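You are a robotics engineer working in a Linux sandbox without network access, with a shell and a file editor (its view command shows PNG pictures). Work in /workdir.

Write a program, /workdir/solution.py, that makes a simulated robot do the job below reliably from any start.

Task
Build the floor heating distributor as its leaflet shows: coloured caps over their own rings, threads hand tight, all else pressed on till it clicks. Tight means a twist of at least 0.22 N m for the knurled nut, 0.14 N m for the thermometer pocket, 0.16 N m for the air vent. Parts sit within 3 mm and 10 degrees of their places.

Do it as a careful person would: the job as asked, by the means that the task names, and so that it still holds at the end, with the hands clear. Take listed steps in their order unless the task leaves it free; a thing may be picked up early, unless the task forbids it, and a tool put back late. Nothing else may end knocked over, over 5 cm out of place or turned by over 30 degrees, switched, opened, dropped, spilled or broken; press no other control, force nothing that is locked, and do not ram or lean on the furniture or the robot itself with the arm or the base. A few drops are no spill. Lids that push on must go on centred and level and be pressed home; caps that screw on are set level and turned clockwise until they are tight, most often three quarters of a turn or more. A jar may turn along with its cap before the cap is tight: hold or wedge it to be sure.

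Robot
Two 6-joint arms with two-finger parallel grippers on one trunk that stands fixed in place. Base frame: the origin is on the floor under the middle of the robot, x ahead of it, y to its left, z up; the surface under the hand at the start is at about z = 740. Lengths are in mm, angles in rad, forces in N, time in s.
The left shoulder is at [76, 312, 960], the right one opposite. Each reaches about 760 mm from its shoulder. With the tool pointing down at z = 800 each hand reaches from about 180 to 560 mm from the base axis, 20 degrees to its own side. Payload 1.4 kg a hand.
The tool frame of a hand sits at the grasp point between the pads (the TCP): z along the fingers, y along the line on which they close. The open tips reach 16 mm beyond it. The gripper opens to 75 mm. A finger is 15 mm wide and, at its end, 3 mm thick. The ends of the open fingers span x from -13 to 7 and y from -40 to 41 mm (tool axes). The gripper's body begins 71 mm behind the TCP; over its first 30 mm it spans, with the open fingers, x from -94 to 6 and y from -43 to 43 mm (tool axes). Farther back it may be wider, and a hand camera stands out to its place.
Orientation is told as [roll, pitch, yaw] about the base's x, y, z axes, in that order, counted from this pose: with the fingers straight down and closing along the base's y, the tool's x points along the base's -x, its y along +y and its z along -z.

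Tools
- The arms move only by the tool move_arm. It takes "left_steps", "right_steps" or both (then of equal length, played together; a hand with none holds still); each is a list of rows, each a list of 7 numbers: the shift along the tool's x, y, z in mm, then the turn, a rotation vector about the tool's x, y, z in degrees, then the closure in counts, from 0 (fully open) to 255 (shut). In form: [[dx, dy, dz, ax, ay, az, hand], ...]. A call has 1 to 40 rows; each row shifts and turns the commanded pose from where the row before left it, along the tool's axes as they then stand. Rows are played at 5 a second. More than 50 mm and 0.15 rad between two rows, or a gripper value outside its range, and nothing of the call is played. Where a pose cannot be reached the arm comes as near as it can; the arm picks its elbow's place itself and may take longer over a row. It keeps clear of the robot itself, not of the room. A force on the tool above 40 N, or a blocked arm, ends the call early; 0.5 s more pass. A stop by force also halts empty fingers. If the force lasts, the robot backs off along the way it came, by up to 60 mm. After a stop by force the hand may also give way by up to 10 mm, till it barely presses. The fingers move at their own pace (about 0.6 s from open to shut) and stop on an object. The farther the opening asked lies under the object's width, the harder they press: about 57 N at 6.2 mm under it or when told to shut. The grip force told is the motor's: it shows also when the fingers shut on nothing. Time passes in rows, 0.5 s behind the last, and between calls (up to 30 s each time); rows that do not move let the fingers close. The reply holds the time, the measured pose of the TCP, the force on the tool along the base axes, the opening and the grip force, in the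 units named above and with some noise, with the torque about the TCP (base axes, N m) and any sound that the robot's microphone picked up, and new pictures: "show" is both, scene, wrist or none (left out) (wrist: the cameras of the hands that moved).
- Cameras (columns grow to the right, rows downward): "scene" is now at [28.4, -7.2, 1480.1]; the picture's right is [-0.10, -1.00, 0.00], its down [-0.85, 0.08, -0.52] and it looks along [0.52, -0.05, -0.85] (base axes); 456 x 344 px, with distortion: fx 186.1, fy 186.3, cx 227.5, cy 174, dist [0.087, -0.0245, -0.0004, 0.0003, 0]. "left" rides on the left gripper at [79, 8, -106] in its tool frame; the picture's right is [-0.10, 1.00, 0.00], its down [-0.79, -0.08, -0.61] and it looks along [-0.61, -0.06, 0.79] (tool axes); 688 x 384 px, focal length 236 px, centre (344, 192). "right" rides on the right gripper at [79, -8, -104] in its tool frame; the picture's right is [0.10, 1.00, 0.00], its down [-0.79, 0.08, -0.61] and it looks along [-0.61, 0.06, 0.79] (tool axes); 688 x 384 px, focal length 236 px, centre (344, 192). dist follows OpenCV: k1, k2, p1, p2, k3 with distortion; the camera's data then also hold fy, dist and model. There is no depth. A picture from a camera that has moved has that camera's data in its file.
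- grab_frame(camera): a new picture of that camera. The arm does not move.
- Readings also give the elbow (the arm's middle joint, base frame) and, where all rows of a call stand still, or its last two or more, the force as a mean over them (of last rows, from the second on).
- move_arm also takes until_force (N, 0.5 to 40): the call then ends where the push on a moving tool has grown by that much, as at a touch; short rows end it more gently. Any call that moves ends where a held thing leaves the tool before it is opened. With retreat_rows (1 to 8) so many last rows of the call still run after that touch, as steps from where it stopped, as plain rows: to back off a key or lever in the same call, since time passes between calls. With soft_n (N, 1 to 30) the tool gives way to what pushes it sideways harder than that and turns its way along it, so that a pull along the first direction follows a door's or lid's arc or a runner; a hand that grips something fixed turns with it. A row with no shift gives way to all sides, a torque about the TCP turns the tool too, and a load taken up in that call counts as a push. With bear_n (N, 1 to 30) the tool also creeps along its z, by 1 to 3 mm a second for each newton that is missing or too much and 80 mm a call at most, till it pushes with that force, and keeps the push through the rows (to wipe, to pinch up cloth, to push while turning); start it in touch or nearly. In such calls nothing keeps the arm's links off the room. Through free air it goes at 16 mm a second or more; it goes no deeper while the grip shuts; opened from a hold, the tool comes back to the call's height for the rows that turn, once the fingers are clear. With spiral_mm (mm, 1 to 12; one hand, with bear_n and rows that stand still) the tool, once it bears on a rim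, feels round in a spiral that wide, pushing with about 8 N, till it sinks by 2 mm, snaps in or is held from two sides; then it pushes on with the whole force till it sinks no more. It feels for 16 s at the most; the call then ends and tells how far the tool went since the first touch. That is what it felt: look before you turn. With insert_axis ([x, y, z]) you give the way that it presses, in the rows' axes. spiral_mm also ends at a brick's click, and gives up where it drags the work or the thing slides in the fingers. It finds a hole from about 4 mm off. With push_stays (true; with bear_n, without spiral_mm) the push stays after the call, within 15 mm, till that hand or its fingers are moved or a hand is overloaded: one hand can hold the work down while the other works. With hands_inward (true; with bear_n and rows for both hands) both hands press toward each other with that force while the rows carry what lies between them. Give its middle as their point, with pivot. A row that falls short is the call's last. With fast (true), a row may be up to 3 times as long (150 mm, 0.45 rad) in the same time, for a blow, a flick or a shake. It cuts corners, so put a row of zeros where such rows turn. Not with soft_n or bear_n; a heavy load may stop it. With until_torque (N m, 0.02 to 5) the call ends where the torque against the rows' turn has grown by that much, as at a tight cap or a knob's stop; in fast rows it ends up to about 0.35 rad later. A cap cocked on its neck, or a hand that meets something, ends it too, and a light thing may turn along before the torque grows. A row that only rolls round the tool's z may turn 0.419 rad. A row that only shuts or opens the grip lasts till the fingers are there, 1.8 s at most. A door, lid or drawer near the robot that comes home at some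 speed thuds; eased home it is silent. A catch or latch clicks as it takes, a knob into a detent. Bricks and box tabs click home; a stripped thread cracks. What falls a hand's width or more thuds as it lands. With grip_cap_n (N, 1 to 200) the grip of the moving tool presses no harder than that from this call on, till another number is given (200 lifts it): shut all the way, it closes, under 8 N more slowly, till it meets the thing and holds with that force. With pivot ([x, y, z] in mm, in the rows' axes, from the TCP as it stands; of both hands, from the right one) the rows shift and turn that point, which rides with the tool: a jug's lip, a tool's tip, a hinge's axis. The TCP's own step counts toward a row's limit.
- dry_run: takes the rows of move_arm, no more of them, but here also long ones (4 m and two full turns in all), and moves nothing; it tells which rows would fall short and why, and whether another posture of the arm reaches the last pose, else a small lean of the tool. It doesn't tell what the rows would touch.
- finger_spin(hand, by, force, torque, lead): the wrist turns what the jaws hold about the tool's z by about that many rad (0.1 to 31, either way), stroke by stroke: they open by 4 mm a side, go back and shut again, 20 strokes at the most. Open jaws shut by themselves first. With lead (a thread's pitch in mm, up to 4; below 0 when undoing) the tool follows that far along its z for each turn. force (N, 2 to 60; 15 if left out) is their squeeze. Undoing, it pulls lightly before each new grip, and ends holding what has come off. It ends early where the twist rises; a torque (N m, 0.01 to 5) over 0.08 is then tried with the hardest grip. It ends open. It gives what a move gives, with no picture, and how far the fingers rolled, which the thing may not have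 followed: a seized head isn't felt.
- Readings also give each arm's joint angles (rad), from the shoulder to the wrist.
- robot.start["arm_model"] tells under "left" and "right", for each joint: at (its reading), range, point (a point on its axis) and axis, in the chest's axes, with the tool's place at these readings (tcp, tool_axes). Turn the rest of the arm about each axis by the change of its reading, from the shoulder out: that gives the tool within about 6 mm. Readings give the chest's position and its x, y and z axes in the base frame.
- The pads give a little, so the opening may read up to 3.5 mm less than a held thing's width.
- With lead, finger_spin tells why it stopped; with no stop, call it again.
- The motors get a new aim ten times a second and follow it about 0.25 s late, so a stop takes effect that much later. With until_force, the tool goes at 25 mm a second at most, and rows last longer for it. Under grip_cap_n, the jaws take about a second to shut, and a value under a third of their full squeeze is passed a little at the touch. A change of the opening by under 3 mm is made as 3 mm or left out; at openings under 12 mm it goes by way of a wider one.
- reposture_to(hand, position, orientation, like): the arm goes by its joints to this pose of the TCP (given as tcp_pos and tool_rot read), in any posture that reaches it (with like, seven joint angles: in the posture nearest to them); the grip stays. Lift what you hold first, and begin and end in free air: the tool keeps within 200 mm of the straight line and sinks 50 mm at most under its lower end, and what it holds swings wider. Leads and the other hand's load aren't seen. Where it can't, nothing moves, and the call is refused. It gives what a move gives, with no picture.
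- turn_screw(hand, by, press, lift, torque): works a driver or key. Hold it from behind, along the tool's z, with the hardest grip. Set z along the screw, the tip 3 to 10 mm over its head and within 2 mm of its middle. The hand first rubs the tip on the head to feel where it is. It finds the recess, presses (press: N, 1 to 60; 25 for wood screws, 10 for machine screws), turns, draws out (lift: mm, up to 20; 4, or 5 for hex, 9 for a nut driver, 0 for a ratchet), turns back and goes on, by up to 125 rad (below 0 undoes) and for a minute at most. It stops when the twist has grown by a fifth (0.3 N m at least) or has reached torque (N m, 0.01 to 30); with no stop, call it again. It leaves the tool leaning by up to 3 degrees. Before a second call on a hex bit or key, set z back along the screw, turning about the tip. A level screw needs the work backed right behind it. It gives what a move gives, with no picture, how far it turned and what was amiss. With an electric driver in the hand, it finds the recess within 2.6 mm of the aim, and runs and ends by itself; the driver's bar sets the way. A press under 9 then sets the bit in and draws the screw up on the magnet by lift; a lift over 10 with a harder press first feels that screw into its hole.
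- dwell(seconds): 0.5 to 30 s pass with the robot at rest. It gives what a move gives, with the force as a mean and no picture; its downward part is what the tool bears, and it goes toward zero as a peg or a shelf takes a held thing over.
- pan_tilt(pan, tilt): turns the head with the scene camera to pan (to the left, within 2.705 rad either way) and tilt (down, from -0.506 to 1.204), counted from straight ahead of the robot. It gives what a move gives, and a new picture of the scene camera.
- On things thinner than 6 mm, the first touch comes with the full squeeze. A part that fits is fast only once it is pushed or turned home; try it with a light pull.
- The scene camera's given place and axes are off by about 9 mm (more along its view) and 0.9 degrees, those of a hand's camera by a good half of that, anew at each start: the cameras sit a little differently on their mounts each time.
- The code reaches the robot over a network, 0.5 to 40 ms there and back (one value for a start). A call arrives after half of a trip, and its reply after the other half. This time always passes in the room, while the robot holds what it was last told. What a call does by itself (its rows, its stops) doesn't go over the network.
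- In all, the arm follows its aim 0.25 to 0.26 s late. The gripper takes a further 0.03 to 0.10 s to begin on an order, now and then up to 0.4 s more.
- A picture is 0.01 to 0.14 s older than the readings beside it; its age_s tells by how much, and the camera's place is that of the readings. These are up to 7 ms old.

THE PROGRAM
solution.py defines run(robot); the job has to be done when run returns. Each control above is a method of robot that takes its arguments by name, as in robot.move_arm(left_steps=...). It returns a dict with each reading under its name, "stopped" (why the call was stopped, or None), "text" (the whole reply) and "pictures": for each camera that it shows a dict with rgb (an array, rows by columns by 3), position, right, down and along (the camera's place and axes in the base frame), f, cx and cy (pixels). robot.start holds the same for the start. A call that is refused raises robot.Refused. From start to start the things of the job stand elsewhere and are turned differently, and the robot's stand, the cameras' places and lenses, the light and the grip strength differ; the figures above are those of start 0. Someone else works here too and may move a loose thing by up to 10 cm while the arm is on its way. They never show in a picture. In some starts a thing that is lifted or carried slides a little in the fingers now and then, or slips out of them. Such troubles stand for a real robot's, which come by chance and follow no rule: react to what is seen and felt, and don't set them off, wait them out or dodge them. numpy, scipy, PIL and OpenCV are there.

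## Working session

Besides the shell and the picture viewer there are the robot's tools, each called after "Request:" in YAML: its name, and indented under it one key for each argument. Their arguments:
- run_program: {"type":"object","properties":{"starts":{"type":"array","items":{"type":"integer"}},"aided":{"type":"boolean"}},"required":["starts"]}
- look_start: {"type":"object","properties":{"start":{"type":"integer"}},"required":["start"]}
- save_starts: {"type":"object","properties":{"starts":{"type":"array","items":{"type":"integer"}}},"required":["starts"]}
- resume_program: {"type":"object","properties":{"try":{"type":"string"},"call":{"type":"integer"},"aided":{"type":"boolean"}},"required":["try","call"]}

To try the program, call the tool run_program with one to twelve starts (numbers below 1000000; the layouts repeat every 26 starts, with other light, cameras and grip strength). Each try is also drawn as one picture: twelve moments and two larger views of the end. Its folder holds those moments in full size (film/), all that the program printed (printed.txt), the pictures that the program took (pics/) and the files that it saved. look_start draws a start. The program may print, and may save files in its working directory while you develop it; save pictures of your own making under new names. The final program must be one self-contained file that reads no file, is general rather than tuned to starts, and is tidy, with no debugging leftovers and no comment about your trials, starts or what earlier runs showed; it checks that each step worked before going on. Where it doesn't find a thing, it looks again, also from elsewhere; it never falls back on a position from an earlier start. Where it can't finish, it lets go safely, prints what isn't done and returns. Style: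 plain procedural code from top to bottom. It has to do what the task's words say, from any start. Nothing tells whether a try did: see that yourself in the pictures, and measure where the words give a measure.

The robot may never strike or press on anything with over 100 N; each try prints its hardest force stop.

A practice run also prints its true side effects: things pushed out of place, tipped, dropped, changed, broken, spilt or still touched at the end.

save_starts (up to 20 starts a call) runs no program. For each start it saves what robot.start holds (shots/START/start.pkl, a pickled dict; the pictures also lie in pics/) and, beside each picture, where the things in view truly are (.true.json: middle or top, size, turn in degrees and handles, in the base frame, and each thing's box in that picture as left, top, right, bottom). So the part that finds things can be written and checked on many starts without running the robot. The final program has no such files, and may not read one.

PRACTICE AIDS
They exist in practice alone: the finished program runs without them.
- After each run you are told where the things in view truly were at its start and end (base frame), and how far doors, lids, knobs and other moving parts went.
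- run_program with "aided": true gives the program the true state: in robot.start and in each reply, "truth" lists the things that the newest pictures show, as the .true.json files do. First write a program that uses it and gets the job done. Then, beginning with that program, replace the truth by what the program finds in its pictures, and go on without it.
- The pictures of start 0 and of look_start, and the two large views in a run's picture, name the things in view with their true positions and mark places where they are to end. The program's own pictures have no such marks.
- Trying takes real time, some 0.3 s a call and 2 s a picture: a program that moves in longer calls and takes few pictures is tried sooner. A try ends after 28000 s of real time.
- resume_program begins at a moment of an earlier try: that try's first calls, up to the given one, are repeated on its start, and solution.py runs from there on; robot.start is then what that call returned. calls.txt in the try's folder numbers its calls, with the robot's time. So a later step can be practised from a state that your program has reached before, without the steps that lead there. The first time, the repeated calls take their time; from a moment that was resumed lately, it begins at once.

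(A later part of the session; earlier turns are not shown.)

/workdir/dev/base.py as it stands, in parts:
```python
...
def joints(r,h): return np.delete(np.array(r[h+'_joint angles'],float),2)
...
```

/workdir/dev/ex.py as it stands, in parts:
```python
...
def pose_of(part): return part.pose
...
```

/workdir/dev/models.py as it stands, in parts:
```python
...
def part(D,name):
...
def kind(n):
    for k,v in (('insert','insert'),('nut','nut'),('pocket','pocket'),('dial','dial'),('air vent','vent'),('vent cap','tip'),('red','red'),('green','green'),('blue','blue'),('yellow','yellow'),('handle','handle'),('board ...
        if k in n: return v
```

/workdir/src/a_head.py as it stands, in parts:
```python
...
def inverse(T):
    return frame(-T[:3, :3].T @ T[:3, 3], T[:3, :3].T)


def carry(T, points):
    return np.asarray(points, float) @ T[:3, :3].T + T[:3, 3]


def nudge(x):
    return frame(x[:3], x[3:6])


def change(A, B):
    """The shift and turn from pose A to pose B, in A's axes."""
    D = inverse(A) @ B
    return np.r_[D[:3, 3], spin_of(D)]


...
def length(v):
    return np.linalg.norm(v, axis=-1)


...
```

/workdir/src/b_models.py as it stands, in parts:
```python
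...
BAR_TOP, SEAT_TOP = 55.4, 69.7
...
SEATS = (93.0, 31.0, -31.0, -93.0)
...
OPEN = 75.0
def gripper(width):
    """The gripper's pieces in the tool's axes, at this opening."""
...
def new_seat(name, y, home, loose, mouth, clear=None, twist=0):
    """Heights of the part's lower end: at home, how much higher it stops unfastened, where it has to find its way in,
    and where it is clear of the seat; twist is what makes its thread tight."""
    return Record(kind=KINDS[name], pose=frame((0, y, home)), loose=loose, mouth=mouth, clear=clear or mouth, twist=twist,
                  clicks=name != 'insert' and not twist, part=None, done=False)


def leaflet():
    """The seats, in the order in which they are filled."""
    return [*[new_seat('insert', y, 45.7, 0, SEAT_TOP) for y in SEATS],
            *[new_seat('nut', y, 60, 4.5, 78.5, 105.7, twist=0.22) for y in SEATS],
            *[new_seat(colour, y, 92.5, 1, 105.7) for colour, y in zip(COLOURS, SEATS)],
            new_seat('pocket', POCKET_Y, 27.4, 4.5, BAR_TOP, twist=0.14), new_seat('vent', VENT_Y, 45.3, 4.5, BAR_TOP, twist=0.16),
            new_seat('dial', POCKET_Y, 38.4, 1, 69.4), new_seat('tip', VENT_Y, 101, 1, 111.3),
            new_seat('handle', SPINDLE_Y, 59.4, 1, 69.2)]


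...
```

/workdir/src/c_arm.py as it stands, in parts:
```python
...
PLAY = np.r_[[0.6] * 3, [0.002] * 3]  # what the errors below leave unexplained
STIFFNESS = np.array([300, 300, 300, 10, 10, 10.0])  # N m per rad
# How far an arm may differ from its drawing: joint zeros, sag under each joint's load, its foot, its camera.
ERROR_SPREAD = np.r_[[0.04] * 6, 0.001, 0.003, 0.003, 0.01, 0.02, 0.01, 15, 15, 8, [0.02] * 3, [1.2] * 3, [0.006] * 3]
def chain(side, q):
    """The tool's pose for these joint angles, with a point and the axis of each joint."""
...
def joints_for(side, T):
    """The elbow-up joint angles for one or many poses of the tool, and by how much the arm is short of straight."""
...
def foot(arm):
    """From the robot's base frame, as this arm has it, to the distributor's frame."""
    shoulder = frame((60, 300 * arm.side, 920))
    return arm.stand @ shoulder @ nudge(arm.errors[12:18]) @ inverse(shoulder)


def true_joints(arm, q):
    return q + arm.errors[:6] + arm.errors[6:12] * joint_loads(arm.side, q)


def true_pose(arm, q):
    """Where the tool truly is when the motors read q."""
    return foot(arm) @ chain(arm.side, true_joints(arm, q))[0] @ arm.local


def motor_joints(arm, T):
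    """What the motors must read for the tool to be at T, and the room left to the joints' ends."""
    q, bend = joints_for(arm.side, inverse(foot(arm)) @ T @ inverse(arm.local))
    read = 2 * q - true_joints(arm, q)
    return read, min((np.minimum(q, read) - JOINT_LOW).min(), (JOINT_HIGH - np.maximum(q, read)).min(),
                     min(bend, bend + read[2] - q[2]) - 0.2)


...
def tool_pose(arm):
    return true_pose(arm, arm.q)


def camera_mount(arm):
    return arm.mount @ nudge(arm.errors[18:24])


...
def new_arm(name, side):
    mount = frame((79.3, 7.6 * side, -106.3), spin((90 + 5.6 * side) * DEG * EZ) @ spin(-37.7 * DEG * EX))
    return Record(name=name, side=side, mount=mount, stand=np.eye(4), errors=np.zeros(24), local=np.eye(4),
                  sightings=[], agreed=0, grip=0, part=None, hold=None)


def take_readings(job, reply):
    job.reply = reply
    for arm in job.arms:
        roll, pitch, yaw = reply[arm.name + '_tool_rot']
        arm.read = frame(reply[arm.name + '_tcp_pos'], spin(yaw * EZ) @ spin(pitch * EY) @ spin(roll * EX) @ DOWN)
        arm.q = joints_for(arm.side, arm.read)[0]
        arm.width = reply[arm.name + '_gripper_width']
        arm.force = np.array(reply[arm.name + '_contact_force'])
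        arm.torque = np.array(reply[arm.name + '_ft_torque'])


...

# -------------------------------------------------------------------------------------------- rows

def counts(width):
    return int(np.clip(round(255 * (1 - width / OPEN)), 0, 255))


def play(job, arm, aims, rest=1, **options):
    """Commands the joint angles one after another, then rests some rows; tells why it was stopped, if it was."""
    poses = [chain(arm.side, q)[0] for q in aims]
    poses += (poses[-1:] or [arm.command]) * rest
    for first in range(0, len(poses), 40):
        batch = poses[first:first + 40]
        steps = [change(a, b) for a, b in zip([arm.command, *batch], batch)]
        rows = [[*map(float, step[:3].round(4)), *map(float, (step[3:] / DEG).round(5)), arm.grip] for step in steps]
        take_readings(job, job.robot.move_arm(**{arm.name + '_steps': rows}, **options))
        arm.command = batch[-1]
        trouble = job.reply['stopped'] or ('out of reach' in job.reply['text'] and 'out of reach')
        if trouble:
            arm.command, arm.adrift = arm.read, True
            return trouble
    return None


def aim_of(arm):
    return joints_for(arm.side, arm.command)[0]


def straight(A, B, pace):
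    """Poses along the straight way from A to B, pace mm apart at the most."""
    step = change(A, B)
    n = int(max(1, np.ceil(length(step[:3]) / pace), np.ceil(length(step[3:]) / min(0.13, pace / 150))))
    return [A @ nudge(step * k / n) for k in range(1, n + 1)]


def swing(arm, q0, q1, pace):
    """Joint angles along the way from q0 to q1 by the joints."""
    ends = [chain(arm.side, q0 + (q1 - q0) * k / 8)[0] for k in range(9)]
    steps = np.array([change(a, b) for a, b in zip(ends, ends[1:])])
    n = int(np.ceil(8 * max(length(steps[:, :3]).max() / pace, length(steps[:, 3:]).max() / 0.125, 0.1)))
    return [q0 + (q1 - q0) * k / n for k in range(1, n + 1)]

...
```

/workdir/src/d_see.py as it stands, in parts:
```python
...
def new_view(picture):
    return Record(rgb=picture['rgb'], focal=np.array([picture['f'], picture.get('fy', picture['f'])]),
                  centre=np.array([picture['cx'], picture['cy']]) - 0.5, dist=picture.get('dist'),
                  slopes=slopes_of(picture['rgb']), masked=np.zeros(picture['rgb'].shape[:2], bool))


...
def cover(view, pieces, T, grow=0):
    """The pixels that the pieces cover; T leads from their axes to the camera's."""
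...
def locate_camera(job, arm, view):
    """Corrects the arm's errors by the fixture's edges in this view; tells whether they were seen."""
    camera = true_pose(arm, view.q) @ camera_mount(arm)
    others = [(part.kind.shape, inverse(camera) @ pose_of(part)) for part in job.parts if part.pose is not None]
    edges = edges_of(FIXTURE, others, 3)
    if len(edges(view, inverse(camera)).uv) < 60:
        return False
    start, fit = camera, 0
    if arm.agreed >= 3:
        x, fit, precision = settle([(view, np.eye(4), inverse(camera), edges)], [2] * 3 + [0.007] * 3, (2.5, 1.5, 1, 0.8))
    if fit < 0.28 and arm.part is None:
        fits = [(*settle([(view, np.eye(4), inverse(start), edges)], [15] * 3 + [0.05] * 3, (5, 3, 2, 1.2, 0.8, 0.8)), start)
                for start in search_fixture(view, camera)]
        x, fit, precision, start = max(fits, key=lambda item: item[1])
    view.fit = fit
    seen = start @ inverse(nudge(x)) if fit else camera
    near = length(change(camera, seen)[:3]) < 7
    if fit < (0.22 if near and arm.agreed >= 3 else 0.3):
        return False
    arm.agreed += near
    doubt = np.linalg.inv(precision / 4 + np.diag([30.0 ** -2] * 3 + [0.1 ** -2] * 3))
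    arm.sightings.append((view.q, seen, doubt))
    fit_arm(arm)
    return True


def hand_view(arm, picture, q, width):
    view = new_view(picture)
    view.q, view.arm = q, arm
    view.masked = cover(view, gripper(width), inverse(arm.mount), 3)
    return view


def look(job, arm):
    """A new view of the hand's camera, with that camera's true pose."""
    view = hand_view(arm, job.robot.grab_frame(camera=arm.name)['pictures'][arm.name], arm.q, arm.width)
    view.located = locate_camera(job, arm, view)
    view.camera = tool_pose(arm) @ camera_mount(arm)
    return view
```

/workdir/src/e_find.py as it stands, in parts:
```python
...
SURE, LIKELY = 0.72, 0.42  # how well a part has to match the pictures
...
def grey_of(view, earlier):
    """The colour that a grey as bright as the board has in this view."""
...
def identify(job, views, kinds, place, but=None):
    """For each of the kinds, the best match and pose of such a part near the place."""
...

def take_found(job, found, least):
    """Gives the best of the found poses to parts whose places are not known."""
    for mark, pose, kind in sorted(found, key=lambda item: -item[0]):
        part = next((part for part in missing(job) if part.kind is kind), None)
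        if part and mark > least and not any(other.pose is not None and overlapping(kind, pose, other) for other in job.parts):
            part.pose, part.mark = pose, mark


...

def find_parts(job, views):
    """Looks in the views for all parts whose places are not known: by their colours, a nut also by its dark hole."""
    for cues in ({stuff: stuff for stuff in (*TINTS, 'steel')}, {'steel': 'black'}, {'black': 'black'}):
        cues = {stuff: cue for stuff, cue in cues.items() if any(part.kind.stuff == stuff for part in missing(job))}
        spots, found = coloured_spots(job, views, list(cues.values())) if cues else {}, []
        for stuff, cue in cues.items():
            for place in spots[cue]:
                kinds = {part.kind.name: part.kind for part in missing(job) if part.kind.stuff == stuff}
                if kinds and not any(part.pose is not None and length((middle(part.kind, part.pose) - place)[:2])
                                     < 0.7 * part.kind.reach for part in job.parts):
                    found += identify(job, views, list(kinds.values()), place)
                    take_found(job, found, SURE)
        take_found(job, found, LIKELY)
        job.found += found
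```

```bash
cd /workdir; cp -r src dev/src_v1; python3 - <<'EOF'
import re
def sub(path, old, new, count=1):
    s=open(path).read(); assert old in s,(path,old); open(path,'w').write(s.replace(old,new,count))

# ---- arm
s=open('src/c_arm.py').read()
head=s[:s.index("# -------------------------------------------------------------------------------------------- rows")]
head=head.replace("""STIFFNESS = np.array([300, 300, 300, 10, 10, 10.0])  # N m per rad
""","""GIVE = np.array([0.0034, 0.0037, 0.004, 0.112, 0.115, 0.105])  # of each joint under a load, in rad per N m
""")
head=head.replace("""                  sightings=[], agreed=0, grip=0, part=None, hold=None)""","""                  sightings=[], agreed=0, command=None, parked=False, grip=0, opening=OPEN, part=None, hold=None, span=0)""")
head=head.replace("""    job.reply = reply
    for arm""","""    job.reply = reply
    listen(job, reply)
    for arm""")
head=head.replace("""def take_readings(job, reply):""","""def listen(job, reply):
    job.clicked |= any(line.startswith('heard') and ('snap' in line or 'click' in line) for line in reply['text'].splitlines())


def take_readings(job, reply):""")
head=head.replace("""def camera_mount(arm):""","""def held_pose(arm):
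    return tool_pose(arm) @ arm.hold


def camera_mount(arm):""")
open('src/c_arm.py','w').write(head+'''# -------------------------------------------------------------------------------------------- rows

class Trouble(Exception):
    """A step did not go as it should."""


def play(job, arm, aims, rest=1, expected=(), **options):
    """Commands the joint angles one after another and then rests some rows; a plain number among them is a new opening.

    Tells why the arm was stopped, if that was for one of the expected reasons."""
    poses, grips = [arm.command], []
    for aim in aims:
        arm.grip = arm.grip if np.ndim(aim) else int(np.clip(round(255 * (1 - aim / OPEN)), 0, 255))
        poses.append(chain(arm.side, aim)[0] if np.ndim(aim) else poses[-1])
        grips.append(arm.grip)
    poses, grips = poses + poses[-1:] * rest, grips + [arm.grip] * rest
    steps = [change(a, b) for a, b in zip(poses, poses[1:])]
    rows = [[*step[:3].round(4).tolist(), *(step[3:] / DEG).round(5).tolist(), grip] for step, grip in zip(steps, grips)]
    for first in range(0, len(rows), 40):
        last = min(first + 40, len(rows))
        try:
            take_readings(job, job.robot.move_arm(**{arm.name + '_steps': rows[first:last]}, **options))
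        except job.robot.Refused as refusal:
            raise Trouble(f'a move was refused: {refusal}') from None
        arm.command, arm.grip = poses[last], grips[last - 1]
        stop = job.reply['stopped'] or ('out of reach' in job.reply['text'] and 'a pose was out of reach')
        if stop:
            arm.command = arm.read
            if not any(word in stop for word in expected):
                raise Trouble(stop)
            return stop
    if arm.part is not None and arm.grip == 255 and arm.width < 0.5 * arm.span:
        raise Trouble('the part has left the fingers')
    return None


def aim_of(arm):
    return joints_for(arm.side, arm.command)[0]


def straight(A, B, pace):
    """Poses along the straight way from A to B, pace mm apart at the most."""
    step = change(A, B)
    n = int(max(1, np.ceil(length(step[:3]) / pace), np.ceil(length(step[3:]) / min(0.13, pace / 150))))
    return [A @ nudge(step * k / n) for k in range(1, n + 1)]


def swing(arm, q0, q1, pace):
    """Joint angles along the way from q0 to q1 by the joints, with a gentle start and end."""
    ends = [chain(arm.side, q0 + (q1 - q0) * k / 8)[0] for k in range(9)]
    steps = np.array([change(a, b) for a, b in zip(ends, ends[1:])])
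    n = int(np.ceil(8 * max(length(steps[:, :3]).max() / pace, length(steps[:, 3:]).max() / 0.125, 0.1)))
    return [q0 + (q1 - q0) * k / n for k in np.r_[0.5:n, n]]


def line(arm, A, B, pace):
    return [motor_joints(arm, T)[0] for T in straight(A, B, pace)]


def glide(job, arm, goal, pace=10, **options):
    """Moves the tool in a straight line."""
    return play(job, arm, line(arm, true_pose(arm, aim_of(arm)), goal, pace), **options)


def sweep(job, arm, q):
    """Moves the arm by its joints."""
    arm.local, arm.parked = np.eye(4), False
    play(job, arm, swing(arm, aim_of(arm), q, 40))


def levers(arm, q, point):
    """The torque on each joint, in N m, for each newton along x, y and z at the point."""
    _, points, axes = chain(arm.side, true_joints(arm, q))
    return np.cross(axes @ foot(arm)[:3, :3].T, point - carry(foot(arm), points)) / 1000


def pushing(arm, T, point, force):
    """The command at which the soft joints hold the tool at T while it pushes down at the point with this force.

    Where that is too much for the wrist, the push is slanted to relieve it."""
    q = motor_joints(arm, T)[0]
    lever = levers(arm, q, point)
    relief = max(abs(lever[3, 2]) * force - 3.0, 0) * np.sign(lever[3, 2]) / (lever[3, :2] @ lever[3, :2])
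    return q + GIVE * (lever @ np.r_[relief * lever[3, :2], -force])
''')

# ---- see
sub('src/d_see.py',"""    others = [(part.kind.shape, inverse(camera) @ pose_of(part)) for part in job.parts if part.pose is not None]
""","""    others = [(part.kind.shape, inverse(camera) @ part.pose) for part in job.parts if part.pose is not None]
    others += [(arm.part.kind.shape, inverse(camera_mount(arm)) @ arm.hold)] if arm.part else []
""")
sub('src/d_see.py',"    view.fit = fit\n","    view.fit = fit  #DBG\n")
s=open('src/d_see.py').read()
s=s[:s.index("def hand_view(")]+'''def hand_view(arm, picture, q, width):
    view = new_view(picture)
    view.q, view.masked = q, cover(view, gripper(width), inverse(arm.mount), 3)
    return view


def shoot(job, arm):
    reply = job.robot.grab_frame(camera=arm.name)
    listen(job, reply)
    return reply['pictures'][arm.name], arm.q, arm.width


def place_view(job, arm, view):
    """Gives the view its camera's true pose and its shade of grey."""
    view.camera, view.slopes = true_pose(arm, view.q) @ camera_mount(arm), None
    view.grey = job.grey = grey_of(view, job.grey)
    return view


def look(job, arm):
    view = hand_view(arm, *shoot(job, arm))
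    located = locate_camera(job, arm, view)
    dbg(job, 'look', arm=arm.name, located=located, fit=getattr(view, 'fit', 0), tool=tool_pose(arm), mount=camera_mount(arm), width=arm.width)  #DBG
    return place_view(job, arm, view)
'''
s=s.replace("    located = locate_camera(job, arm, view)\n","    locate_camera(job, arm, view)  #FIN\n    located = locate_camera(job, arm, view)  #DBG\n")
open('src/d_see.py','w').write(s)

# ---- find
sub('src/e_find.py',"        job.found += found\n","        job.found = getattr(job, 'found', []) + found  #DBG\n")
sub('src/e_find.py',"def find_parts(job, views):","def find_parts(job, views, least=LIKELY):")
sub('src/e_find.py',"take_found(job, found, LIKELY)","take_found(job, found, least)")
sub('src/e_find.py',"""                    found += identify(job, views, list(kinds.values()), place)
""","""                    doubt = 0.06 * sum(length((place - spot)[:2]) < 25 for spot in job.empty_spots)
                    found += [(mark - doubt, *rest) for mark, *rest in identify(job, views, list(kinds.values()), place)]
""")
sub('src/b_models.py',"""    return [*[new_seat('insert', y, 45.7, 0, SEAT_TOP) for y in SEATS],""","""    return [*[new_seat('insert', y, 45.7, 0, SEAT_TOP) for y in SEATS],""")
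EOF
grep -n "STIFFNESS\|adrift\|set_grip\|counts(" src/*.py
```

```text
(no output)
```

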